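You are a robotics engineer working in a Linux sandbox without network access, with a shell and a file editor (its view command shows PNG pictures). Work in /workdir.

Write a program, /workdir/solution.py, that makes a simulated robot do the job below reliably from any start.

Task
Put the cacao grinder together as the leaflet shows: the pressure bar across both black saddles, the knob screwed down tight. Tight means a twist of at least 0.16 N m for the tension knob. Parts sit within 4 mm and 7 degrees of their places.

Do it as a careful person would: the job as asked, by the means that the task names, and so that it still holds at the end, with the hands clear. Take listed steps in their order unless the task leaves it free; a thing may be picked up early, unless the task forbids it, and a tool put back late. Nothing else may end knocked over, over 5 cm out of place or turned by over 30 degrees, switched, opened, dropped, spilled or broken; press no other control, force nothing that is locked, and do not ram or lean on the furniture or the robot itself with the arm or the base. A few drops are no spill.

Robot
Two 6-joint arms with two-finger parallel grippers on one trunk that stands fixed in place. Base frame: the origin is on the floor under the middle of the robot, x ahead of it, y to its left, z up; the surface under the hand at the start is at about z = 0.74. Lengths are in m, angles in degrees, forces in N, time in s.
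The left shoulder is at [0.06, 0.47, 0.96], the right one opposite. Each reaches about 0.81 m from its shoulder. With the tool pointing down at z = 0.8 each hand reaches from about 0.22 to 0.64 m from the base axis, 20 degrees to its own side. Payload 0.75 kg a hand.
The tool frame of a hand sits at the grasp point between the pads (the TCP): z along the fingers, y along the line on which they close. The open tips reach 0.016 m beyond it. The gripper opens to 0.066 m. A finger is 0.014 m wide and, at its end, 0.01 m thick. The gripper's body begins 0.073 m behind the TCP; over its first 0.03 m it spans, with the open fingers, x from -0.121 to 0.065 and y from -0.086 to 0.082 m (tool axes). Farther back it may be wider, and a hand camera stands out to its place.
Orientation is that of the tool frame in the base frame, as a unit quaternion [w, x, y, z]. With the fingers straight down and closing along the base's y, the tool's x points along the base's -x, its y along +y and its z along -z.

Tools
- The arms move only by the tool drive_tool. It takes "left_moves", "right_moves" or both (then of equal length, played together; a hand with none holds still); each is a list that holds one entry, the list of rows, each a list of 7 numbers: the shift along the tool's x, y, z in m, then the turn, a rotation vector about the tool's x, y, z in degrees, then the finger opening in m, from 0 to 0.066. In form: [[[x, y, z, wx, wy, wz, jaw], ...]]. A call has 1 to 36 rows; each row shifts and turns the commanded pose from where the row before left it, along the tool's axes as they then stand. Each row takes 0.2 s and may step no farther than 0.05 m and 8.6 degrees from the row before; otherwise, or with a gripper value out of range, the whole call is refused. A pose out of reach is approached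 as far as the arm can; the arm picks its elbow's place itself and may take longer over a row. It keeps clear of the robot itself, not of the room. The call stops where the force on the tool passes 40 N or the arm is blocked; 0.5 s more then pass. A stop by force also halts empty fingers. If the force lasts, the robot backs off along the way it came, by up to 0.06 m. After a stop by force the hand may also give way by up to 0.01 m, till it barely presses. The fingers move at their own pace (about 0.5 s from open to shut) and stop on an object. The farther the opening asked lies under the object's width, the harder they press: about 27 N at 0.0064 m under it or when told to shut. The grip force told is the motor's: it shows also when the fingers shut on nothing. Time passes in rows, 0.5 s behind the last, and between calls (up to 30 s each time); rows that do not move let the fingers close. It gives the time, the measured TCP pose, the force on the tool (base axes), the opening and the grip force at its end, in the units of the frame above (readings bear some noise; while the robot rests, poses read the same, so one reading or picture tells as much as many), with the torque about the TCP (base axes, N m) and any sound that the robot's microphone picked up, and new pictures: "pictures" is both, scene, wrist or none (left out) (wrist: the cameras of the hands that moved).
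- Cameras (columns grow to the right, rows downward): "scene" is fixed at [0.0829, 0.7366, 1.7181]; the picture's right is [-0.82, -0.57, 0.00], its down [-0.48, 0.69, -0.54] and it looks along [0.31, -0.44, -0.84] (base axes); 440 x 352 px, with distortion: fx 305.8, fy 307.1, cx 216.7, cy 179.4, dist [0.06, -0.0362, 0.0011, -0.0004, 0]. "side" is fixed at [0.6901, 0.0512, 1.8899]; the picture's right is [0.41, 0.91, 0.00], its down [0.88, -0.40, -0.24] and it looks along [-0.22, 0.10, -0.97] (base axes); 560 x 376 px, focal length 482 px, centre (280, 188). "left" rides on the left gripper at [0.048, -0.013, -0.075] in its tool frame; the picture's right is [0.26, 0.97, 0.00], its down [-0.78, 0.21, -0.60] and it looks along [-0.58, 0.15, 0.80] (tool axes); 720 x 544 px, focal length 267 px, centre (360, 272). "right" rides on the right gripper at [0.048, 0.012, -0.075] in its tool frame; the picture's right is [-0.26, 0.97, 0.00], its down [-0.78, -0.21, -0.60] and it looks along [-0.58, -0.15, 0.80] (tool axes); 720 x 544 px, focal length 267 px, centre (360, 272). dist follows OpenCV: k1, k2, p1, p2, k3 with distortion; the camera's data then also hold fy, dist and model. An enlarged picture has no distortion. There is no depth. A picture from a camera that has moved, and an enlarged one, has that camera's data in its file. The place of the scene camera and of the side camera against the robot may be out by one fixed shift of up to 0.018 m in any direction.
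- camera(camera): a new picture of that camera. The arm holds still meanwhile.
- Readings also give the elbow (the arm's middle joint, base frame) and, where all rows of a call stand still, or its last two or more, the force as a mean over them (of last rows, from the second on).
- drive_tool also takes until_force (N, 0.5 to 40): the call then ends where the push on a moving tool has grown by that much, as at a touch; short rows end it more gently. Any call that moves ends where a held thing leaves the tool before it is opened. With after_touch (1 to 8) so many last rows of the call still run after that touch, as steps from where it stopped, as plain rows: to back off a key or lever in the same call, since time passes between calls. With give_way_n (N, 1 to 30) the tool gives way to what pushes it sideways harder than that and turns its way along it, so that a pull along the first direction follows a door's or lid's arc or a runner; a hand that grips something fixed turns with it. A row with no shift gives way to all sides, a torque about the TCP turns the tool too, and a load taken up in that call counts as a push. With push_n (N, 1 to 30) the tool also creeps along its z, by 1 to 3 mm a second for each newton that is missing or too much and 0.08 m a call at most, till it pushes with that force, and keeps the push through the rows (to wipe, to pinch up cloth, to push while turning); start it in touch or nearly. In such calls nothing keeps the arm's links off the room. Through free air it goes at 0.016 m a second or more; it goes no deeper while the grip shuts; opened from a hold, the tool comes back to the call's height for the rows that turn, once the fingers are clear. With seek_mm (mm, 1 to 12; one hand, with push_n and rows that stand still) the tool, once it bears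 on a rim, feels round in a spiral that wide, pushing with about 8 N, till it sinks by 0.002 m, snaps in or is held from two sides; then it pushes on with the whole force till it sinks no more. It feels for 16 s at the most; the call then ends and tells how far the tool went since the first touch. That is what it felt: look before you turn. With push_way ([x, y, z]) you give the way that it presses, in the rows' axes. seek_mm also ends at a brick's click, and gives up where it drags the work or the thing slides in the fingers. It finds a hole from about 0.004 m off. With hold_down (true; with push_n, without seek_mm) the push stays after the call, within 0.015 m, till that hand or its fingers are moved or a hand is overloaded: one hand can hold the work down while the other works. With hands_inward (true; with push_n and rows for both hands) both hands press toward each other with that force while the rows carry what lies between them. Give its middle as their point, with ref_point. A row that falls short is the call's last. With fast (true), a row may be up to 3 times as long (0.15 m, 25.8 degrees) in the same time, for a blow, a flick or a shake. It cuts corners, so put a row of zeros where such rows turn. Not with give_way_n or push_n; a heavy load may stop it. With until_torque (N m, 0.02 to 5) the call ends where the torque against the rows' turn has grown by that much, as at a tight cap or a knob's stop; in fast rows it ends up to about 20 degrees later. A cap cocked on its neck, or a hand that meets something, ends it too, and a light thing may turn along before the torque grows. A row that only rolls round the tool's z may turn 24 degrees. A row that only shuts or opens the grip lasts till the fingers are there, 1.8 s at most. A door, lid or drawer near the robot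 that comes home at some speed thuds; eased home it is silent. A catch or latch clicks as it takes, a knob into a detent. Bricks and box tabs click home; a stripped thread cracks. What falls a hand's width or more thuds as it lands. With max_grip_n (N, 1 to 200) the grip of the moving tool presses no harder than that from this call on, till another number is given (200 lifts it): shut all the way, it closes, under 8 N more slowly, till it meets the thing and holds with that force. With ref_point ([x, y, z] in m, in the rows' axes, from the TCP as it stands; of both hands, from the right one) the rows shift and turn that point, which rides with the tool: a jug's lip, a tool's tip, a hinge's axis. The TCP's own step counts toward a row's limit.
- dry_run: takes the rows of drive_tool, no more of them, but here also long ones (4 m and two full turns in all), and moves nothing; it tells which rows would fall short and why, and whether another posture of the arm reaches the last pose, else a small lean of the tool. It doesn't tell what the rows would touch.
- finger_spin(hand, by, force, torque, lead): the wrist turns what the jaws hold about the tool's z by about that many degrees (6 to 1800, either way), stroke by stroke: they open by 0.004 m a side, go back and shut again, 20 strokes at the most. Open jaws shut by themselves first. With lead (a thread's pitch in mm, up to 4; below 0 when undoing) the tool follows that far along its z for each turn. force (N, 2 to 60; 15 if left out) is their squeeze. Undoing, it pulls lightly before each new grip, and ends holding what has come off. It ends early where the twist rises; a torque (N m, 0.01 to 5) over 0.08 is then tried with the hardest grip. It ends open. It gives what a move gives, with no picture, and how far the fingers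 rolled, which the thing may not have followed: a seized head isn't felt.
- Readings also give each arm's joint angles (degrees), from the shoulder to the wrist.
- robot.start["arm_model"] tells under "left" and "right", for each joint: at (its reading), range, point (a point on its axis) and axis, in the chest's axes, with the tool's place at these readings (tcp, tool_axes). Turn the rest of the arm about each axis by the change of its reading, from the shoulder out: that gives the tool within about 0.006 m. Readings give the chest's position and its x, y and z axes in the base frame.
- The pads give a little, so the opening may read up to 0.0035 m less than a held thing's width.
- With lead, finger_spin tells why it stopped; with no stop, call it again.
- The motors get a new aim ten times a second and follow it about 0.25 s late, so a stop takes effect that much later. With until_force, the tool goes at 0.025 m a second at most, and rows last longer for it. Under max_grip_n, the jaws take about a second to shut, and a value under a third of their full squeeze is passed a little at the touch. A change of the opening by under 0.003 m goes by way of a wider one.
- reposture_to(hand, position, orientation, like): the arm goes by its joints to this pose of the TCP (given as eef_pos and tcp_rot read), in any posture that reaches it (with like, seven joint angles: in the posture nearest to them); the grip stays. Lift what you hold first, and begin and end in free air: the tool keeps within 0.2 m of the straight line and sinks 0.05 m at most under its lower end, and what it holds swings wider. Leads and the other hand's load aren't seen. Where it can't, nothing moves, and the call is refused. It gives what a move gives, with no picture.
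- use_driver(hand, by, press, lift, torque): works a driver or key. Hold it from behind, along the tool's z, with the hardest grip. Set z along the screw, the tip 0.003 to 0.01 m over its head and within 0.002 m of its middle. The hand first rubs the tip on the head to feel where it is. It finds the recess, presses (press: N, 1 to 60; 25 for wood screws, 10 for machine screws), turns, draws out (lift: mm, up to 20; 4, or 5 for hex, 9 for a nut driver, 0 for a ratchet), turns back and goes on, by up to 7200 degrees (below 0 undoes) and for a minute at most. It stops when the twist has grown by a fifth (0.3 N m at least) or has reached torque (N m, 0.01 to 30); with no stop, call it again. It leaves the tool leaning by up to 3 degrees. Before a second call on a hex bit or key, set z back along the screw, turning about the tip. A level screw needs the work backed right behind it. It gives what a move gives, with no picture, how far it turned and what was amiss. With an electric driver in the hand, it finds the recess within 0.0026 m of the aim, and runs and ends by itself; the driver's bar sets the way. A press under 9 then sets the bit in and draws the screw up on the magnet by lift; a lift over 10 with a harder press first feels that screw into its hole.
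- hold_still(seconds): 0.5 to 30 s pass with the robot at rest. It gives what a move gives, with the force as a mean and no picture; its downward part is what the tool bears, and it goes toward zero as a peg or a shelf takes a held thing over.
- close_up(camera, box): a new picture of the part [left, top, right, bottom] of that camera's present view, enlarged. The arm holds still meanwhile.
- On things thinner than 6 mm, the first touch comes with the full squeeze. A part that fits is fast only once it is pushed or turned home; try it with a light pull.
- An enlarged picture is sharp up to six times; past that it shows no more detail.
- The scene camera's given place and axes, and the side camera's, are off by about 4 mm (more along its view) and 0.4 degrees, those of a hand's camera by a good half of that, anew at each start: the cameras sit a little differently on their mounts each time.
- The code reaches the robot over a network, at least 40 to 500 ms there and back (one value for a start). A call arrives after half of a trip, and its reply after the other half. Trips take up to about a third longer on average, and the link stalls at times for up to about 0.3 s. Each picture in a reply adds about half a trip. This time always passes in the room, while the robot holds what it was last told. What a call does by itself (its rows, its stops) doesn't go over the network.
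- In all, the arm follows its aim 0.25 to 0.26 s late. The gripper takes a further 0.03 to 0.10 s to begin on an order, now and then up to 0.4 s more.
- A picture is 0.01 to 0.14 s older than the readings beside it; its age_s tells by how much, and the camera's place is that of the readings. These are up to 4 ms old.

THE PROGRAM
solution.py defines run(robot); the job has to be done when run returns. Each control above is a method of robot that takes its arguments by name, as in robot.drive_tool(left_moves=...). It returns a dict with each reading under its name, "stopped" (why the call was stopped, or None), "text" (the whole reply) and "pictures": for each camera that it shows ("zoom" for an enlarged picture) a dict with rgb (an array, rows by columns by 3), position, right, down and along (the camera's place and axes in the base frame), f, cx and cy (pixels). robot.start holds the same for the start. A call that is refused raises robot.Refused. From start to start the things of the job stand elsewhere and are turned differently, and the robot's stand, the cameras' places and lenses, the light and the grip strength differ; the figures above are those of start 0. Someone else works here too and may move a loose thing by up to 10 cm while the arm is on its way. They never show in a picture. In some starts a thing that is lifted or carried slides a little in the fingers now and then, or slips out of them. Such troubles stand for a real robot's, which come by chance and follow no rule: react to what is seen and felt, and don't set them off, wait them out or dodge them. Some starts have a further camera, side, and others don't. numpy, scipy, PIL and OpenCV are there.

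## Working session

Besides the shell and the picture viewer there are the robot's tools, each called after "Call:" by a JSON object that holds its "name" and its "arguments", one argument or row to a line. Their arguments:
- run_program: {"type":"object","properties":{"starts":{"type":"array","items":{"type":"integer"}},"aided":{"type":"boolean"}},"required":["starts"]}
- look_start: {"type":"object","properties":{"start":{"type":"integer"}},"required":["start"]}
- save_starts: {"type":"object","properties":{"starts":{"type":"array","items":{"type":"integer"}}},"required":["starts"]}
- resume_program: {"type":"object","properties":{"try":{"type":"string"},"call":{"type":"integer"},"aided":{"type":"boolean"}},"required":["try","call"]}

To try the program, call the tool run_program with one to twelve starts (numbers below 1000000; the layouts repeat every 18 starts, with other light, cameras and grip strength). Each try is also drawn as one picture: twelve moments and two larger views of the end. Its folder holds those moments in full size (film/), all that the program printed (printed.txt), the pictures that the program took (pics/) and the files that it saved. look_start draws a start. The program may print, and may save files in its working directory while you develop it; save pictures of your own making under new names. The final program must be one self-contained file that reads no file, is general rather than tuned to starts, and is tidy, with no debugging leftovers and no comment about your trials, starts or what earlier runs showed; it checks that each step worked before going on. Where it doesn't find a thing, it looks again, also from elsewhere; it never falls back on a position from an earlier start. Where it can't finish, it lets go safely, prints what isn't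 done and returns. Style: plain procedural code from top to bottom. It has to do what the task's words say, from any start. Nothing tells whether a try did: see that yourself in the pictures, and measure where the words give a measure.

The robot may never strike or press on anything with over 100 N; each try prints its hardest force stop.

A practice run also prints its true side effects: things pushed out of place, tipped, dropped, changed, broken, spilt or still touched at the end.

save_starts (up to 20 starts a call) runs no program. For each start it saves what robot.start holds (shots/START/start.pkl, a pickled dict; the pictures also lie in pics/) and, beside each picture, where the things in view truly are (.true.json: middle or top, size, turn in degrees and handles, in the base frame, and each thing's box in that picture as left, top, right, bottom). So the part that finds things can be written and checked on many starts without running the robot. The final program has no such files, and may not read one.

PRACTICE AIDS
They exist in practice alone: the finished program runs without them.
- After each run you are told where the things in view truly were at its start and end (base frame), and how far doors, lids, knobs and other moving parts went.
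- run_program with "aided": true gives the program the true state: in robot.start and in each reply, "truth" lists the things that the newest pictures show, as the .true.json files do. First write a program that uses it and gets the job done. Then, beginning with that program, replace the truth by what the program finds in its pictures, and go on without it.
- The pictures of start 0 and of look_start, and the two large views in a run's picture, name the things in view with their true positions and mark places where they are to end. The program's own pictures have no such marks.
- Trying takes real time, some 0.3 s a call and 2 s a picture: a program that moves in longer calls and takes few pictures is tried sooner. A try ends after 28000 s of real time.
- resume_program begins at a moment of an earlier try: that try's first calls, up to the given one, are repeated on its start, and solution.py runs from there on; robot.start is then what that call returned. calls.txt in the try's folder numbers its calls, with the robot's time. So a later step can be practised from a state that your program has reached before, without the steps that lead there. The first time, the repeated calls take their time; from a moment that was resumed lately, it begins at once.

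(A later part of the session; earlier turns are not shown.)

```bash
cd /workdir; cat src/p7_plan.py
```

```text
# ---------------------------------------------------------------- room for the hand
# The room is a stack of height maps with 1 mm cells, in which everything is grown by each of the clearances.

MAP_CORNER, MAP_SIZE = np.array([0.08, -0.62]), np.array([840, 1680])
CLEARANCES = (20, 12, 8, 5, 3, 2, 1, 0)
CRAMP = dict(zip(CLEARANCES, (0, 0.05, 0.2, 0.6, 1.6, 3.5, 8, np.inf)))
SPARE = 9 * MM


def cells(points):
    return ((points[..., :2] - MAP_CORNER) / MM).astype(np.int32).clip(0, MAP_SIZE - 1)


def top_view(thing):
    """The map's cells around the thing, and its height in each, in tenths of a mm."""
    if "top" not in thing or thing["top"][0] is not thing["pose"]:
        rims = carry(thing["pose"], thing["shape"]["edges"][:, :3])
        low, high = cells(rims.min(0)), cells(rims.max(0)) + 1
        eye = middle(thing) + 200 * UP
        spots = (np.stack(np.mgrid[low[0]:high[0], low[1]:high[1]], -1) + 0.5) * MM + MAP_CORNER
        rays = np.dstack([spots, 0 * spots[..., 0]]).reshape(-1, 3) - eye
        depth = [first_hit(thing["shape"], thing["pose"], eye, part) for part in np.array_split(rays, len(rays) // 4000 + 1)]
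        heights = eye[2] * (1 - np.concatenate(depth).clip(0, 1)).reshape(spots.shape[:2])
        np.maximum.at(heights, tuple((cells(rims) - low).T), rims[:, 2])
        thing["top"] = thing["pose"], np.s_[low[0]:high[0], low[1]:high[1]], np.uint16(heights * 1e4)
    return thing["top"][1:]


def make_room(things, without=()):
    """The room among the things. The robot's stand and what lies well beyond the board count as taken."""
    board = named(things, "board")[0]
    corners = board["shape"]["corners"] - 2 * MM * np.sign(board["shape"]["corners"])
    outline = cv2.convexHull(cells(carry(board["pose"], corners))[:, ::-1].copy())
    surface = cv2.fillConvexPoly(np.full(MAP_SIZE, TABLE * 1e4, np.uint16), outline, BOARD_TOP * 1e4)
    tops = np.zeros(MAP_SIZE, np.uint16)
    for thing in things:
        if thing is not board and not any(thing is other for other in without):
            area, heights = top_view(thing)
            tops[area] = np.maximum(tops[area], heights)
    tops[:cells(np.array([0.2, 0]))[0]] = 8350
    tops[:, outline[..., 0].max() + 190:] = tops[outline[..., 1].max() + 170:] = 20000
    room = []
    for clearance, less in zip(CLEARANCES[-2::-1], CLEARANCES[::-1]):
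        kernel = cv2.getStructuringElement(cv2.MORPH_ELLIPSE * (clearance != 2), (2 * (clearance - less) + 1,) * 2)
        tops, surface = cv2.dilate(tops, kernel), cv2.dilate(surface, kernel) if clearance <= 5 else surface
        room.insert(0, np.maximum(tops + 7 * clearance, surface + 12).ravel())
    return room


def clearance(room, points):
    """The clearance in mm of each set of points."""
    result = np.full(len(points), CLEARANCES[0])
    owner, where = np.repeat(np.arange(len(points)), points.shape[1]), cells(points).reshape(-1, 2)
    where, height = where[:, 0] * MAP_SIZE[1] + where[:, 1], points[..., 2].ravel() * 1e4
    for level, less in zip(room, CLEARANCES[1:]):
        hit = np.flatnonzero(height < level[where])
        owner, where, height = owner[hit], where[hit], height[hit]
        result[owner] = less
    return result


def skin(solids, spacing):
    """Points spread over the edges and faces of the solids."""
    points = []
    for solid in solids:
        rims = solid["edges"][:, :3]
        grid = np.meshgrid(*[np.linspace(a, b, int((b - a) / spacing) + 2) for a, b in zip(rims.min(0), rims.max(0))])
        grid = np.stack(grid, -1).reshape(-1, 3)
        points += [solid["corners"], rims, grid[np.abs(depth_inside(solid, grid) - 0.3 * spacing) < 0.31 * spacing]]
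    points = np.vstack(points)
    return np.float32(points[np.unique(np.round(points / spacing), axis=0, return_index=True)[1]])


def hand_skin():
    """Points on the shut hand, and by what share of the opening each moves along y."""
    grown = [hull((solid["corners"] + 4 * MM * np.sign(solid["corners"] - solid["corners"].mean(0))) / MM) for solid in HAND_BODY]
    palm = skin(grown[:2], 6 * MM)
    palm = palm[(palm[:, 2] > -0.072) & (np.abs(palm[:, 1]) < 0.04)]
    parts = [(palm, 0), (skin(grown[:4], 14 * MM), 0), (skin(grown[4:], 24 * MM), 0)]
    for side in (1, -1):
        fine, coarse = skin(finger(side, 0)[:1], 3 * MM), skin(finger(side, 0), 8 * MM)
        parts += [(points, side / 2) for points in (fine[fine[:, 2] > 0], coarse[coarse[:, 2] <= 0], finger(side, 0)[0]["corners"])]
    return np.float32(np.vstack([points for points, _ in parts])), np.concatenate([[share] * len(points) for points, share in parts])


HAND_POINTS, HAND_SHARES = hand_skin()


@functools.cache
def hand_points(opening, shut=None):
    """Points on the hand at this opening (mm), and on the fingertips at a second one."""
    sets = [HAND_POINTS + np.outer(HAND_SHARES, [0, width * MM, 0]) for width in (opening, shut or opening)]
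    return np.float32(np.vstack([sets[0], sets[1][HAND_POINTS[:, 2] > (0 if shut else 1)]]))


@functools.cache
def part_points(name):
    """Points on the part with its holes filled."""
    return skin([{**solid, "hole": None} for solid in SHAPES[name]["solids"]], max(4 * MM, SHAPES[name]["reach"] / 14))


def clearance_at(room, poses, points):
    poses = np.float32(poses)
    return np.concatenate([clearance(room, points @ part[:, :3, :3].transpose(0, 2, 1) + part[:, None, :3, 3])
                           for part in np.array_split(poses, len(poses) * len(points) // 200000 + 1)])


def forearm_clearance(room, arm, poses, q):
    """The clearance under the forearm, for tool poses and their joint angles."""
    heading, rise = np.radians(-arm["side"] * q[:, 0]), np.arctan2(UPPER_ARM[2], UPPER_ARM[0]) - np.radians(q[:, 1])
    out = np.stack([np.cos(heading), np.sin(heading), 0 * heading], 1)
    elbow = SHOULDER * [1, arm["side"], 1] + norm(UPPER_ARM) * (out * np.cos(rise)[:, None] + np.outer(np.sin(rise), UP))
    line = np.linspace(elbow, poses[:, :3, 3] - HAND * poses[:, :3, 2], 12, axis=1)
    across = np.cross(out, UP)[:, None]
    return clearance(room, np.hstack([line - 0.042 * UP + k * across for k in (-0.026, 0, 0.026)]))


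# ---------------------------------------------------------------- choosing grips
# A grip is the tool's pose in the part's frame. It is listed by its point of contact, the direction in which the
# fingers close, the part's width there, the least reach of the tips beyond the contact and a cost. Grips that cost
# MAKESHIFT or more only serve to fetch a part from an awkward place.

X, Y, Z = np.eye(3)
MAKESHIFT = 4
GRIPS = {
    "base": [((0, 0, 85), Y, 17.6, 9, 0)],
    "drum": [((0, 0, 43), Y, 31.5, 5, 0)],
    "ring": [((0, 0, 4), Y, 32, 1, 0), ((0, 0, 6), Y, 32, 1, 4)],
    "cradle": [((0, 0, 52), X, 45.5, 2.5, 0), ((16, 0, 52), Y, 25.8, 2.5, 1.5), ((0, 26, 53), X, 15.8, 2.5, 3)],
    "runner": [((0, 0, 0), Y, 52, 2.5, 0), ((0, 0, 8), Y, 52, 2.5, 2), ((17, 0, 0), Z, 32.6, 2.5, 1.5)],
    "saddle": [((0, 0, 32), Y, 15.8, 1, 0), ((14, 0, 32), Y, 15.8, 1, 1), ((0, 0, 32), X, 53.2, 1, 0.7),
               ((0, 0, 12), X, 53.2, 1, 4), ((0, 0, 32.2), Z, 11.5, 1, 4)],
    "scraper": [((0, 0, 70), X, 42, 1, 0), ((0, 0, 70), Y, 13.6, 2.5, 0)]
               + [((0, 0, 70), rot(*skew) @ X, width, 1, 4 + (width - 42) / 4) for sign in (1, -1)
                  for skew, width in (((0, 20 * sign, 0), 45), ((0, 0, 17 * sign), 44), ((0, 0, 34 * sign), 46))]
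               + [((0, 0, z), rot(y=skew) @ X, width, 1, 4 + abs(skew) / 20) for z in (20, 44)
                  for skew, width in ((0, 36.4), (20, 45), (-20, 45), (36, 57), (-36, 57))],
    "bar": [((0, 0, 5), Y, 22, 1, 0), ((22, 0, 5), Y, 22, 1, 0.6), ((50, 0, 5), Y, 22, 1, 4), ((22, 0, 5), Z, 10, 2.5, 4)],
    "seat": [((0, 0, 4), Y, 26, 1, 0), ((0, 0, 6), Y, 26, 1, 4)],
    "spring": [((0, 0, 10), Y, 18.4, 1, 0)],
    "knob": [((0, 0, 19), X, 37, 2.5, 0)],
}
# Where on the pad the contact lies: how far from its middle, how far from its tip, and at what cost.
TOUCHES = ((0, 9, 0), (0, 5, 0.15), (0, 2.5, 0.5), (0, 1, 1.2), (3.3, 1, 1.8), (-3.3, 1, 1.8))
PAD = np.array([3.4, 0, 16.4]) * MM
RELAY_COST = 5.0
MASSES = {"drum": 0.93, "runner": 0.19, "cradle": 0.1}
LET_GO_ABOVE = {"drum": [4 * MM], "ring": [6 * MM], "runner": [0, 8 * MM]}  # where the shaft's tip would meet the palm
# The tilts in which a part may be let go on the board, each with a cost and its period about the vertical.
LAY_DOWN = {
    "runner": [((0, 90, 0), 0, 180)], "cradle": [((0, 0, 0), 0, 180)], "bar": [((0, 0, 0), 0, 180), ((35, 0, 0), 4, 360)],
    "ring": [((0, 0, 0), 0, 1), ((30, 0, 0), 4, 360)], "seat": [((0, 0, 0), 0, 1), ((35, 0, 0), 4, 360)],
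    "spring": [((0, 0, 0), 0, 1), ((15, 0, 0), 4, 360)], "knob": [((0, 0, 0), 0, 72), ((180, 0, 0), 0, 72)],
    "saddle": [((0, 0, 0), 0, 180), ((90, 0, 0), 0, 360), ((0, 90, 0), 1, 360), ((70, 0, 0), 4, 360)],
    "scraper": [((85.6, 0, 0), 0, 360), ((0, 87.5, 0), 1, 360), ((85.6, 0, 0), 4, 360), ((70, 0, 0), 5, 360)],
}


@functools.cache
def symmetries(name):
    period = {"cradle": 180, "saddle": 180, "scraper": 180, "bar": 180, "knob": 72}.get(name, 15)
    turns = [turn(z=yaw) for yaw in range(0, 360, period)]
    flip = nudge(np.r_[0, 0, 0, np.pi, 0, 0], SHAPES[name]["middle"])
    return np.array(turns + [T @ flip for T in turns if name in ("ring", "runner", "bar", "seat", "spring")])


@functools.cache
def grips_of(name):
    """The grips in which the hand touches the part only with its pads; those of a family are turned alike."""
    found, shape = {}, SHAPES[name]
    angles = np.arange(0, 360, 15 if name == "drum" else 7.5)
    for (point, axis, width, least, cost), sign, angle in itertools.product(GRIPS[name], (1, -1), angles):
        family = hash((*axis.round(2) * sign, angle // 15))
        R = swing(Y, axis) @ rot(y=angle) @ rot(z=90 - 90 * sign)
        for aside, depth, extra in (touch for touch in TOUCHES if touch[1] >= least):
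            grip = frame(R, np.array(point) * MM - R @ (PAD + np.array([aside, 0, -depth]) * MM))
            key = min(map(tuple, (np.round(symmetries(name) @ grip, 4) + 0.0).reshape(-1, 16).tolist()))
            if key not in found:
                points = carry(grip, hand_points(width + 2.4))
                points = points[norm(points - shape["middle"], axis=1) < shape["reach"] + MM]
                clear = all((depth_inside(solid, points) < -0.9 * MM).all() for solid in shape["solids"])
                found[key] = clear and (grip, width * MM, cost + extra, family, cost >= MAKESHIFT)
    return dict(zip(("pose", "width", "cost", "family", "makeshift"), map(np.array, zip(*filter(None, found.values())))))


def strain(q):
    """A cost for joint angles near their limits; infinite beyond them."""
    margin = np.minimum(q - LOWEST, HIGHEST - q)
    return np.where(within_limits(q), (np.maximum(1 - np.nan_to_num(margin) / 12, 0) ** 2).sum(-1) * 3, np.inf)


def hold_costs(arms, room, name, grips, poses, lift):
    """For each pose of the part, each arm and each grip: the cost of holding it there and this much higher.

    Also gives which of the part's symmetries has that cost."""
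    turned, widths = symmetries(name)[:, None] @ grips["pose"], grips["width"]
    best, which = np.full((len(poses), len(arms), len(widths)), np.inf), np.zeros((len(poses), len(arms), len(widths)), int)
    for index, pose in enumerate(poses):
        downward = pose[2, :3] @ turned[..., :3, :3]
        twins, kinds = np.nonzero((downward[..., 2] < -0.3) & (np.abs(downward[..., 1]) < 0.55))
        tools = pose @ turned[twins, kinds]
        joints = [rough_joints(arm, tools) for arm in arms]
        costs = np.array([np.maximum(strain(q), strain(rough_joints(arm, shift(z=lift) @ tools))) for arm, q in zip(arms, joints)])
        costs += np.interp(tools[:, 2, 2], (-1, -0.69, -0.3), (0, 0.7, 9)) + 8 * tools[:, 2, 1] ** 2
        for width in set(widths):
            own = np.flatnonzero((widths[kinds] == width) & np.isfinite(costs.min(0)))
            if len(own):
                points = hand_points(round((width + SPARE) / MM), round(width / MM))
                costs[:, own] += [CRAMP[free] for free in clearance_at(room, tools[own], points)]
        for k, (arm, q, cost) in enumerate(zip(arms, joints, costs)):
            own = np.flatnonzero(np.isfinite(cost))
            cost[own] += np.where(forearm_clearance(room, arm, tools[own], q[own]) < 20, np.inf, 0)
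            order = own[np.argsort(-cost[own])]
            best[index, k, kinds[order]], which[index, k, kinds[order]] = cost[order], twins[order]
    return best, which


def pick_costs(arms, things, thing):
    """For each arm and each grip: the cost of taking the thing where it lies, and the symmetry for it."""
    name, room = thing["name"], make_room(things, [thing])
    costs, twins = hold_costs(arms, room, name, grips_of(name), [thing["pose"]], lift_to_clear(room, name, thing["pose"]) + 0.02)
    return costs[0] + grips_of(name)["cost"], twins[0]


def lift_to_clear(room, name, pose):
    """How far the part must be raised from this pose to be above all that stands around it."""
    lifts = np.arange(0, 0.25, 2 * MM)
    return lifts[np.argmax(clearance_at(room, [shift(z=lift) @ pose for lift in lifts], part_points(name)) >= 3)]


def free_places(arms, room, board, name):
    """Poses, spread over the board, in which the part would stand clear of everything, and their costs."""
    shape, places, costs = SHAPES[name], [], []
    spots = np.stack(np.mgrid[-0.41:0.42:0.015, -0.17:0.18:0.015], -1).reshape(-1, 2)
    spots = carry(board["pose"], np.column_stack([spots, 0 * spots[:, 0]]))
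    around = np.float32([(r * np.cos(a), r * np.sin(a), 0.01) for r in (0.03, 0.05, 0.08) for a in np.arange(12) * np.pi / 6])
    roomy = np.mean([clearance(room, spots[:, None] + step) for step in around[:, None]], axis=0)
    far = np.max([norm(spots - SHOULDER * [1, arm["side"], 1], axis=1) for arm in arms], axis=0)
    roomy -= 40 * np.maximum(far - 0.65, 0).clip(0, 0.1)
    for tilt, cost, period in LAY_DOWN[name]:
        for yaw in range(0, period, 15 if name == "cradle" else 30):
            height, count = (BOARD_TOP, 14) if cost < MAKESHIFT else (BOARD_TOP + 4 * MM, 5)
            poses = np.repeat([resting(shape, rot(z=yaw) @ rot(*tilt), (0, 0), height)], len(spots), 0)
            outline = carry(poses[0], shape["corners"])
            outline = spots[:, None] + outline + 12 * MM * unit(outline * [1, 1, 0])
            poses[:, :2, 3] += spots[:, :2]
            free = clearance_at(room, shift(z=1.5 * MM) @ poses, part_points(name)[::3])
            good = (free >= 8) & ((surface_at(board, outline) == BOARD_TOP).mean(1) > (0.6 if name == "cradle" else 0.99))
            chosen = []
            for i in np.argsort(-free - roomy, kind="stable"):
                if good[i] and (not chosen or norm(spots[chosen] - spots[i], axis=1).min() > (0.025 if name == "cradle" else 0.05)):
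                    chosen.append(i)
            places += list(poses[chosen[:count]])
            costs += [cost] * len(chosen[:count])
    return places, np.array(costs)


def best_of_families(grips, costs, count=40):
    """The cheapest grips, one of a family."""
    order = np.argsort(costs)[:np.isfinite(costs).sum()]
    return order[np.sort(np.unique(grips["family"][order], return_index=True)[1])][:count]


def seat_costs(arms, things, thing, goals):
    """The poses in which the thing may be let go over the goals, how high each is, and the costs of holding it there."""
    name, grips, room = thing["name"], grips_of(thing["name"]), make_room(things, [thing])
    drops = np.repeat(LET_GO_ABOVE.get(name, [0]), len(goals))
    targets = [shift(z=drop) @ goal for drop, goal in zip(drops, itertools.cycle(goals))]
    costs, twins = hold_costs(arms, room, name, grips, targets, lift_to_clear(room, name, targets[0]) + 0.012)
    costs[..., grips["makeshift"]] = np.inf
    return targets, drops, costs + (drops - drops[0])[:, None, None] / (3 * MM), twins


def plan_move(arms, things, thing, later=None):
    """The best way to begin bringing the thing to its seat, directly or by way of the board.

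    Given the things as they will stand later, it is only put within easy reach for then."""
    goals = seats(thing["name"], later or things)[0]
    if thing["name"] == "drum":
        return plan_drum(arms, things, thing, goals[0])
    name, grips = thing["name"], grips_of(thing["name"])
    pick, pick_twins = pick_costs(arms, things, thing)
    targets, drops, costs, twins = seat_costs(arms, later or things, thing, goals)
    onward = np.zeros(len(drops))
    if (later or (pick + costs).min() > RELAY_COST + 2) and np.isfinite(pick.min()) and np.isfinite(costs.min()):
        used = np.unique(np.concatenate([best_of_families(grips, each) for each in (*pick, *(costs.min(0) + grips["cost"]))]))
        grips, room = {key: column[used] for key, column in grips.items()}, make_room(things + (later or []), [thing])
        places, lay = free_places(arms, room, named(things, "board")[0], name)
        more, more_twins = hold_costs(arms, room, name, grips, places, 0.03)
        pick, pick_twins, targets = pick[:, used], pick_twins[:, used], targets + places
        costs, twins = np.vstack([costs[..., used], more]), np.vstack([twins[..., used], more_twins])
        onward = np.r_[onward, np.full(len(places), np.inf)]
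        for _ in range(3):
            again = (more + (costs + onward[:, None, None]).min(0) + grips["cost"]).min((1, 2), initial=np.inf)
            onward[len(drops):] = RELAY_COST + lay + np.where(lay < MAKESHIFT, again, again.min(initial=np.inf) + RELAY_COST)
        onward[:len(drops)] = np.inf if later else 0
    total = pick + costs + onward[:, None, None]
    target, k, kind = np.unravel_index(total.argmin(), total.shape)
    return {"cost": total.min(), "arm": arms[k], "thing": thing, "grip": grips["pose"][kind], "width": grips["width"][kind],
            "from": thing["pose"] @ symmetries(name)[pick_twins[k, kind]], "final": target < len(drops),
            "to": targets[target] @ symmetries(name)[twins[target, k, kind]], "drop": drops[target] if target < len(drops) else 0}


def heavy_path(arm, start, places, hold):
    """Joint angles that take the drum, turned as at start, through the places, and its last pose; or None.

    The shoulder can't raise the drum far out. There the elbow works alone, and the slanting hand swings round the
    drum's axis to make up for the wrist's arc."""
    arm = {**arm, "load": MASSES["drum"]}
    way = np.sign(np.cross(places[0] - SHOULDER * [1, arm["side"], 1], (start @ inv(hold))[:3, 2])[2]) or 1
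    turns = np.array([frame(rot(z=way * yaw) @ start[:3, :3]) for yaw in np.arange(0, 180, 0.5)])
    path, index, shoulder = [], 0, None
    for place in places:
        joints = rough_joints(arm, frame(p=place) @ turns @ inv(hold))
        if path and overloaded(arm, path[-1]):
            index = max(index - 16, 0)
            index += np.argmax(joints[index:, 1] > shoulder - 0.05)
            if not joints[index, 1] > shoulder - 0.05:
                return None
        if not within_limits(joints[index]):
            return None
        shoulder = joints[index, 1]
        path.append(joints_for(arm, frame(p=place) @ turns[index] @ inv(hold)))
    return path, frame(p=places[-1]) @ turns[index]


def drum_places(room, start, goal):
    """The drum's way straight up from start and across, till it hangs above the goal."""
    top = goal[:3, 3] + (lift_to_clear(room, "drum", goal) + 0.012) * UP
    corner = np.r_[start[:2, 3], top[2]]
    return np.vstack([np.linspace(start[:3, 3], corner, 22), np.linspace(corner, top, 14)[1:]])


def plan_drum(arms, things, drum, goal):
    """The grip in which the drum is easiest to carry to the goal."""
    room, best, drop = make_room(things, [drum]), {"cost": np.inf, "thing": drum}, LET_GO_ABOVE["drum"][0]
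    goal = shift(z=drop) @ goal
    places = drum_places(room, drum["pose"], goal)
    places = np.vstack([places, np.linspace(places[-1], goal[:3, 3], 14)[1:]])
    grips = zip(*(grips_of("drum")[key] for key in ("pose", "width", "cost")))
    for arm, (grip, width, cost), twin in itertools.product(arms, grips, symmetries("drum")):
        start = drum["pose"] @ twin
        if 20 < np.degrees(np.arccos(-grip[2, 2])) < 50 and within_limits(rough_joints(arm, start @ grip)):
            path, end = heavy_path(arm, start, places, inv(grip)) or (None, None)
            if path:
                steps = np.abs(np.diff(path, axis=0))
                cost += strain(np.array(path)).max() + 3 * (1 + grip[2, 2]) + steps[:, 3:].sum() / 200 + steps.max() / 10
                cost += max(60 - min(q[2] for q in path), 0) / 12
                if cost < best["cost"]:
                    cost += CRAMP[clearance_at(room, [tool_pose(arm, q) for q in path], hand_points(41)).min()]
                if cost < best["cost"]:
                    best = {"cost": cost, "arm": arm, "thing": drum, "grip": grip, "width": width, "from": start,
                            "final": True, "to": end, "drop": drop}
    return best


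def seats(name, things):
    """The poses in the grinder at which a part of this kind is still missing, and the thing that they ride on."""
    base = named(things, "base")[0]
    done = [thing for thing in things if thing.get("seated")]
    if name in ("runner", "saddle", "scraper"):
        carrier = named(done, "cradle")[0]
        spot = {"runner": shift(50.6 * MM, 0, 21.2 * MM) @ turn(y=90), "saddle": shift(50.6 * MM, 0, 25.2 * MM),
                "scraper": shift(0, 62.7 * MM, -3.2 * MM) @ turn(z=90)}[name]
        poses = [carrier["pose"] @ turn(z=yaw) @ spot for yaw in (0, 180)]
        return [T for T in poses if all(gap(T, other["pose"])[0] > 0.05 for other in named(done, name))], carrier
    height = {"drum": 74, "ring": 124, "cradle": 91, "bar": 154, "seat": 164 + 28 * len(named(done, "seat")),
              "spring": 172, "knob": 208}[name]
    return [base["pose"] @ shift(z=height * MM) @ turn(z=yaw) for yaw in range(0, 72 if name == "knob" else 1, 18)], base


STEPS = ("drum", "ring", "cradle", "runner", "runner", "saddle", "saddle", "scraper", "scraper", "bar", "seat", "spring",
         "seat", "knob")


def loose(things, *names):
    return [thing for thing in named(things, *(names or STEPS)) if not thing.get("seated")]


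def foreseen(things, name):
    """The things as they will stand when the first part of this kind is due."""
    for step in STEPS[:STEPS.index(name)]:
        for part in loose(things, step)[:1]:
            seated = {**part, "pose": seats(step, things)[0][0], "seated": True}
            things = [seated if thing is part else thing for thing in things]
    return things


def plan_fetch(arms, things):
    """The move for a part that is much easier to get at now than when it is due, or None."""
    for thing in loose(things, "ring", *STEPS[3:]):
        later = foreseen(things, thing["name"])
        then = pick_costs(arms, later, thing)[0].min()
        if then > RELAY_COST + 3 and pick_costs(arms, things, thing)[0].min() < min(then - 3, 30):
            plan = plan_move(arms, things, thing, later)
            if np.isfinite(plan["cost"]):
                return plan
    return None


def hardship(arms, things, parts):
    """How hard it is to get at these parts and to reach the runners' seats."""
    later, runner = foreseen(things, "runner"), loose(things, "runner")[0]
    costs = [seat_costs(arms, later, runner, [goal])[2].min() for goal in seats("runner", later)[0]]
    costs += [min(pick_costs(arms, each, part)[0].min() for each in (things, foreseen(things, part["name"]))) for part in parts]
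    return np.minimum(costs, 40).sum()


def plan_pull(arms, things):
    """Where to pull the base, if it bars the way to parts behind it or stands too far out; else None.

    Gives the things as they will then stand, those that are in the way, and the tool's pose on the shaft."""
    base, arm = named(things, "base")[0], arms[0]
    near = [part for part in loose(things, "ring", *STEPS[3:]) if norm(middle(part) - middle(base)) < 0.27]
    parts = [part for part in near if pick_costs(arms, things, part)[0].min() > 9]
    best, room = (hardship(arms, things, parts), None), make_room(things, [base])
    tools = (base["pose"] @ symmetries("base")[:, None] @ grips_of("base")["pose"]).reshape(-1, 4, 4)
    tools = tools[(np.abs(tools[:, 2, 2] + 0.58) < 0.14) & np.isfinite(strain(rough_joints(arm, tools)))]
    for distance, heading in itertools.product((0.045, 0.065, 0.085), range(120, 211, 15)):
        if best[0] < 10 + 100 * distance:
            break
        way = rot(z=heading) @ X * distance
        steps = np.array([frame(p=share * way) for share in (0.25, 0.5, 0.75, 1)])
        hit = [thing for thing in all_but(things, base) if any(depth_inside(base["shape"]["solids"][0], carry(
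            inv(step @ base["pose"]) @ thing["pose"], thing["shape"]["edges"][::5, :3])).max() > -5 * MM for step in steps)]
        if len(loose(hit, "ring", *STEPS[3:])) == len(hit):
            pulls = np.array([strain(rough_joints(arm, step @ tools)) + [CRAMP[free] for free in clearance_at(
                room, step @ tools, hand_points(36))] for step in (np.eye(4), shift(z=0.04), steps[-1])]).max(0)
            pulls += 4 * (tools[:, :3, 1] @ unit(way)) ** 2 + 4 * np.maximum(tools[:, 2, 2] + 0.6, 0)
            later = [{**base, "pose": steps[-1] @ base["pose"]} if thing is base else thing for thing in things]
            cost = 10 + 100 * distance + 6 * len(hit) + pulls.min()
            if cost < best[0]:
                best = min(best, (cost + hardship(arms, later, parts), (later, hit, tools[pulls.argmin()])), key=lambda pair: pair[0])
    return best[1]
```

```bash
cd /workdir; cat dev/g8.py dev/common.py dev/driver.py; cat dev/brief.sh dev/show.sh; sed -n 1,60p src/p2_parts.py
```

```text
from common import *
import common
arms,things=cp('036_start1')
for t in loose(things,*STEPS[1:]): print(t['name'],(middle(t)*1000).round(),pick_costs(arms,things,t)[0].min().round(1))
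h=common.hardship
def hh(a,th,p):
    r=h(a,th,p); print('   hardship',(named(th,'base')[0]['pose'][:2,3]*1000).round(),round(r,1)); return r
common.hardship=hh
r=plan_pull(arms,things); print(r and (named(r[0],'base')[0]['pose'][:2,3],[t['name'] for t in r[1]]))
cv2.imwrite('/tmp/a.png',topview(things,px=1.5))
import sys,glob,pickle,json,time,os
os.environ.setdefault('OPENBLAS_NUM_THREADS','1')
sys.path.insert(0,'/workdir/dev')
from mont import montage
def _load(g,upto='q'):
    for f in sorted(glob.glob('/workdir/src/p*.py')):
        if os.path.basename(f)<upto: exec(compile(open(f).read(),f,'exec'),g)
_load(globals())
np.set_printoptions(precision=3,suppress=True,linewidth=200)
def draw(view,scene,blockers=(),im=None,col=(255,0,255),most=1500,r=1):
    im=view['rgb'].copy() if im is None else im
    P,t,o,ol=seen_edges(view,scene,list(blockers)+view.get('blockers',[]),most)
    for u,k in zip(project(view,P),ol): cv2.circle(im,(int(u[0]*16),int(u[1]*16)),int(r*12),col if k else (0,255,255),-1,cv2.LINE_AA,4)
    return im
def survey(s):
    f=sorted(glob.glob(f'/workdir/runs/*_start{s}/survey.pkl'))[0]
    V,E,T=pickle.load(open(f,'rb'))
    arms={h:{'hand':h,'side':1 if h=='left' else -1,'errors':USUAL_ERRORS.copy(),'eye':E[h],'load':0.0} for h in E}
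    views=[]
    for i,(h,q,o,p) in enumerate(V):
        sv=lambda p:solve(arms[h]['side'],make_view(p)['pose']@inv(E[h]))
        arms[h]['q']=q+sv(p)-sv(V[i-i%3][3]); arms[h]['opening']=o; views.append(hand_view(arms[h],p))
    for a in arms.values():
        own=[v for v in views[::3] if v['arm'] is a]; find_fingers(a,own)
        for v in views: place_view(v)
        balance_colours(a,own)
    return arms,views
sys.path.insert(0,'/workdir')
def truth(s):
    T={}
    for f in glob.glob(f'/workdir/shots/{s%18}/pics/*.true.json'):
        for t in json.load(open(f))['things']: T[(t['name'],tuple(t['centre']))]=t
    return sorted(T.values(),key=lambda t:t['name'])
def big_truth(s):
    T={t['name'].split()[-1]:t for t in truth(s)}
    return [{'name':n,'shape':SHAPES[n],'pose':frame(rot(z=T[n]['yaw']),(*T[n]['centre'][:2],0.754))} for n in('base','drum','cradle')]

def calibrated(s):
    arms,views=survey(s); E,P=pickle.load(open(f'/workdir/dev/cal/{s}.pkl','rb')); things=big_truth(s)+[make_thing('board',None)]
    for h in arms: arms[h]['errors']=E[h]
    for t,T in zip(things,P): t['pose']=T
    for v in views: place_view(v)
    return arms,views,things

def small_truth(s,things):
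    T0=big_truth(s); A=np.array([t['pose'][:2,3] for t in T0]); B=np.array([t['pose'][:2,3] for t in things[:3]])
    a,b=A-A.mean(0),B-B.mean(0); th=np.degrees(np.arctan2((a[:,0]*b[:,1]-a[:,1]*b[:,0]).sum(),(a*b).sum())); R=rot(z=th)
    M=frame(R,np.r_[B.mean(0),0]-R@np.r_[A.mean(0),0])
    return [(t['name'].split()[-1],carry(M,t['centre']),t) for t in truth(s) if t['name'].split()[-1] in('ring','seat','spring','knob','runner','saddle','scraper','bar','holder','rest')]

def layout(s):
    E,P=pickle.load(open(f'/workdir/dev/cal/{s}.pkl','rb'))
    arms=[{'hand':h,'side':1 if h=='left' else -1,'errors':E[h],'load':0.0} for h in('left','right')]
    things=[{'name':n,'pose':T,'shape':sh or SHAPES[n]} for n,T,sh in pickle.load(open(f'/workdir/dev/cal/things{s}.pkl','rb'))]
    TR=small_truth(s,things); b=named(things,'board')[0]
    things=[x for x in things if x['name'] not in('spring','runner') or min(norm(middle(x)-c) for n,c,t in TR if n==x['name'])<0.012]
    for n,c,t in TR:
        if min([norm(middle(x)-c) for x in named(things,n)],default=9)>0.015:
            R=rot(z=t['yaw'])@(rot(y=90) if n=='runner' else np.eye(3)); things.append(make_thing(n,frame(R,c-R@SHAPES[n]['middle'])))
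    for x in things:
        if x['name'] in GRIPS and x['name'] not in('drum','cradle'):
            sh=x['shape']; R=x['pose'][:3,:3]; N=ConvexHull(sh['corners']).equations[:,:3]@R.T; n=N[N[:,2].argmin()]
            if n[2]<-0.99: R=swing(n,-UP)@R
            low=carry(x['pose'],sh['corners']); sf=surface_at(b,low[low[:,2].argmin()])
            if abs(low[:,2].min()-sf)<0.005: x['pose']=resting(sh,R,middle(x),sf)
            if x['name']=='bar': x['pose']=resting(sh,swing(R[:,2],UP*np.sign(R[2,2]))@R,middle(x),surface_at(b,middle(x)))
            low=carry(x['pose'],sh['corners']); x['pose']=shift(z=max(0,(surface_at(b,low)-low[:,2]).max()))@x['pose']
    return arms,things

def case(path):
    V,things,more=pickle.load(open(glob.glob('/workdir/runs/'+path+'*')[0],'rb'))
    for t in things: t.setdefault('shape',SHAPES.get(t['name']))
    views=[{**v,'rgb':cv2.imdecode(v['jpg'],1),'blurred':{},'blockers':[(fingers(round(v['opening']/MM),1.0),v['tool'])]} for v in V]
    return views,things,more
def d6(T,p=None):
    p=np.zeros(3) if p is None else p
    return f'{((carry(T,p)-p)*1000).round(1)} {rotvec(T).round(1)}'
def rectify(view,T,z,xs,ys,px=0.1):
    X,Y=np.meshgrid(np.arange(*xs,px),np.arange(*ys,px)); P=carry(T,np.dstack([X,Y,0*X+z])*MM); u=project(view,P).astype(np.float32)
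    im=cv2.remap(view['rgb'],u[...,0],u[...,1],cv2.INTER_CUBIC)
    for x in range(int(xs[0]),int(xs[1])): cv2.line(im,(int((x-xs[0])/px),0),(int((x-xs[0])/px),14 if x%5==0 else 6),(255,0,0) if x else (0,0,255),1)
    for y in range(int(ys[0]),int(ys[1])): cv2.line(im,(0,int((y-ys[0])/px)),(14 if y%5==0 else 6,int((y-ys[0])/px)),(255,0,0) if y else (0,0,255),1)
    return im
def topview(things,title='',px=2.2):
    im=np.full((int(560/px),int(1200/px),3),150,np.uint8); P=lambda c:np.int32(np.stack([(0.82-c[:,1])*1000/px,(0.8-c[:,0])*1000/px],1))
    col={'board':(120,170,120),'base':(240,240,240),'drum':(70,70,70),'cradle':(160,90,40),'scraper':(40,40,220),'seat':(0,200,240),'holder':(90,150,200),'rest':(90,150,200),'ring':(255,255,255),'bar':(210,210,210),'leaflet':(200,230,230),'runner':(110,90,110),'spring':(255,0,255)}
    for t in sorted(things,key=lambda t:(t['name']!='board',middle(t)[2])):
        for so in t['shape']['solids']: cv2.fillConvexPoly(im,cv2.convexHull(P(carry(t['pose'],so['corners']))),col.get(t['name'],(20,20,20)))
    for k in(1,-1): cv2.circle(im,tuple(P(np.array([[0.06,0.47*k]]))[0].tolist()),int(600/px),(0,0,0),1)
    cv2.putText(im,str(title),(5,20),0,.7,(0,255,255),2); return im

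def looks(run,*calls):
    V=[]
    for c in calls:
        v,things,more=case(f'{run}/cases/{c:03d}_look')
        for x in v: g,vi=more['tone'][x['hand']=='right']; x['arm']={'grey':g,'vivid':vi,'hand':x['hand']}
        V.append(v)
    return V,things,more

def surveyed(run,k=0):
    V,E=pickle.load(open(sorted(glob.glob(f'/workdir/runs/{run}*/cases/*_survey.pkl'))[k],'rb'))
    arms={h:{'hand':h,'side':1 if h=='left' else -1,'errors':USUAL_ERRORS.copy(),'eye':E[h],'load':0.0} for h in E}
    views=[place_view({**v,'rgb':cv2.imdecode(v['jpg'],1),'blurred':{},'arm':arms[v['hand']]}) for v in V]; n=len(V)//3
    wide,sharp=views[:n],views[n:]; arms=list(arms.values())
    cp=sorted(glob.glob(f'/workdir/runs/{run}*/cp/*.pkl'),key=lambda f:int(os.path.basename(f)[:-4]))
    A,things,_,_=pickle.load(open(cp[0],'rb'))
    for a,b in zip(arms,A): a.update(b)
    for t in things: t.setdefault('shape',SHAPES.get(t['name']))
    for v in views: place_view(v)
    return arms,wide,sharp,things

def cp(run,call=None):
    fs=sorted(glob.glob(f'/workdir/runs/{run}/cp/*.pkl'),key=lambda f:int(os.path.basename(f)[:-4]))
    A,things,more,_=pickle.load(open(fs[0] if call is None else f'/workdir/runs/{run}/cp/{call}.pkl','rb'))
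    for t in things: t.setdefault('shape',SHAPES.get(t['name']))
    return A,things
import sys; sys.path.insert(0,'/workdir/dev')
from load import load; load(globals()); exec(open('/workdir/dev/harness.py').read())
FROM=None
real_run=run
def run(robot):
    robot=Proxy(robot)
    if FROM:
        arms,things,more=restore(robot,FROM)
        if more['step']<0: make_way(arms,things)
        assemble(arms,things); park(arms,things)
    else: real_run(robot)
    import resource; log('END cpu',round(time.process_time()),'rss',resource.getrusage(0).ru_maxrss//1024)
#!/bin/bash
# usage: brief.sh RUN ; only the noteworthy lines
for d in $(ls -d /workdir/runs/$1*); do echo "== $d done=$(grep -c 'DONE.*seated' $d/log.txt) relays=$(grep -c 'PLAN.*relay' $d/log.txt) felt=$(grep -c felt $d/log.txt)"; grep -v "torque grew" $d/log.txt | grep -E -A0 "TROUBLE|GAVE|EXCEPTION|Error|STOPPED|SOUND|END|SCREW|LAY DOWN|BIG AGAIN|PULL|INSPECT|missing \['|DONE [a-z]+  +(\[|$)" | grep -v "^--" | cut -c1-${2:-150}; done
#!/bin/bash
# usage: show.sh RUN [from-pattern] ; prints log without the descent rows
for d in $(ls -d /workdir/runs/$1*); do echo == $d; sed -n "/${2:-.}/,\$p" $d/log.txt | grep -v "${3:-   vert}" | cut -c1-170; done


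# ---------------------------------------------------------------- the parts and the hand
# In the grinder's frame x runs along the runners' axles, the front looks along -y and z = 0 is its foot.

def square(half, z0, z1, bevel=0.0):
    return block((-half, half), (-half, half), (z0, z1), bevel)


def base_shape():
    angle = np.radians(np.arange(0, 360, 9))
    outline = np.stack([np.cos(angle), np.sin(angle)], 1)
    outline /= norm(outline, 3.7, axis=1, keepdims=True)
    body = hull([(*point * half, z) for half, z in ((99.9, 4.7), (98.3, 45), (96.8, 60.2), (89, 67.5))
                 for point in outline], smooth=True)
    return model(body, rod(72, 67.5, 72), *SHAFT["solids"])


def cradle_shape():
    solids = [pierced(block((-22.75, 22.75), (-12.9, 12.9), (40.6, 59), 0.35), square(7.46, 40.6, 59))]
    for s in (1, -1):
        solids.append(pierced(block((-7.9, 7.9), (s * 12.9, s * 86), (47, 58.9), 0.35),
                              block((-2.95, 2.95), (s * 43.86, s * 81.55), (47, 58.9))))
        for xs in ((s * 23.6, s * 32.45), (s * 68.9, s * 77.6)):
            foot = ((33.94, 0), (33.94, 8.75), (16.97, 15.8))
            prong = ((4.54, 15.8), (16.97, 15.8), (11.95, 41), (6.38, 41), (4.54, 37.8))
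            solids.append(hull([(x, k * y, z) for x in xs for k in (1, -1) for y, z in foot], 0.35))
            solids += [hull([(x, k * y, z) for x in xs for y, z in prong], 0.35) for k in (1, -1)]
        solids += [block((s * 32.45, s * 68.9), (k * 28.4, k * 33.94), (0, 8.4), 0.35) for k in (1, -1)]
    return model(*solids)


def finger(side, opening, grown=0.0):
    """The two solids of a finger in the tool frame, the opening in mm."""
    layers = (((-1.6, 8.4), (0, 1.8), 16.4 + grown), ((-19.9, 18.4), (5.2, 25.4), -34.6), ((-26, 30), (6, 29), -47),
              ((-28, 30), (7, 29), -57), ((-23, 21), (8, 29), -73))
    return [hull([(x + i * grown, side * (opening / 2 + y + j * grown), z) for xs, ys, z in part
                  for i, x in zip((-1, 1), xs) for j, y in zip((-1, 1), ys)]) for part in (layers[:2], layers[1:])]


SHAFT = model(rod(8.8, 72, 122.8), square(5.9, 122.8, 164.5), square(4.4, 164.5, 166.5), rod(3.85, 166.5, 206.3),
              rod(2.95, 206.3, 208))
SHAPES = {
    "base": base_shape(),
    "drum": model(pierced(rod(95, 0, 71.6), rod(93.3, 0, 71.6)), pierced(rod(93.3, 0, 13.2), rod(9.3, 0, 13.2)),
                  pierced(rod(15.75, 13.2, 48.8), rod(9.3, 13.2, 48.8)), pierced(rod(15.15, 48.8, 50), rod(9.3, 48.8, 50))),
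    "ring": model(pierced(rod(16, 0, 8), rod(9, 1, 7), rod(9.9, 0, 8))),
    "cradle": cradle_shape(),
    "runner": model(rod(26, -16.3, 16.3, 2), rod(4, -26.5, 26.5, 0.8)),
    "saddle": model(block((-26.6, 26.6), (-7.9, 7.9), (26.5, 38), 0.8),
                    *[block((s * 18.65, s * 26.65), (-4, 4), (0, 26.5), 0.6) for s in (1, -1)]),
    "scraper": model(block((-21, 21), (-6.8, 6.8), (62.1, 78), 1.2), block((-18.2, 18.2), (-2, 2), (0, 62.1), 0.5)),
    "bar": model(pierced(hull([(x, k * y, z) for x in (-68, 68) for k in (1, -1) for y, z in ((10.25, 0), (11, 0.75), (11, 9.25), (10.25, 10))]),
                         square(6.3, 1.3, 8.7), square(7.6, 0, 10))),
    "seat": model(pierced(rod(13, 0, 8), rod(4.4, 0.8, 7.2), rod(5.2, 0, 8))),
    "spring": model(pierced(rod(9.2, 0, 20, 1), rod(6.8, 0, 20))),
    "knob": model(star(17.8, 1.75, 5, 12.5, 25, 1.7), rod(9.9, 0, 12.5)),
    "board": model(block((-420, 420), (-180, 180), (-14, 0), 1.5)),
    "holder": model(block((-25, 25), (-38.5, 38.5), (0, 40))),
    "rest": model(block((-70, 70), (-24, 24), (0, 9))),
```

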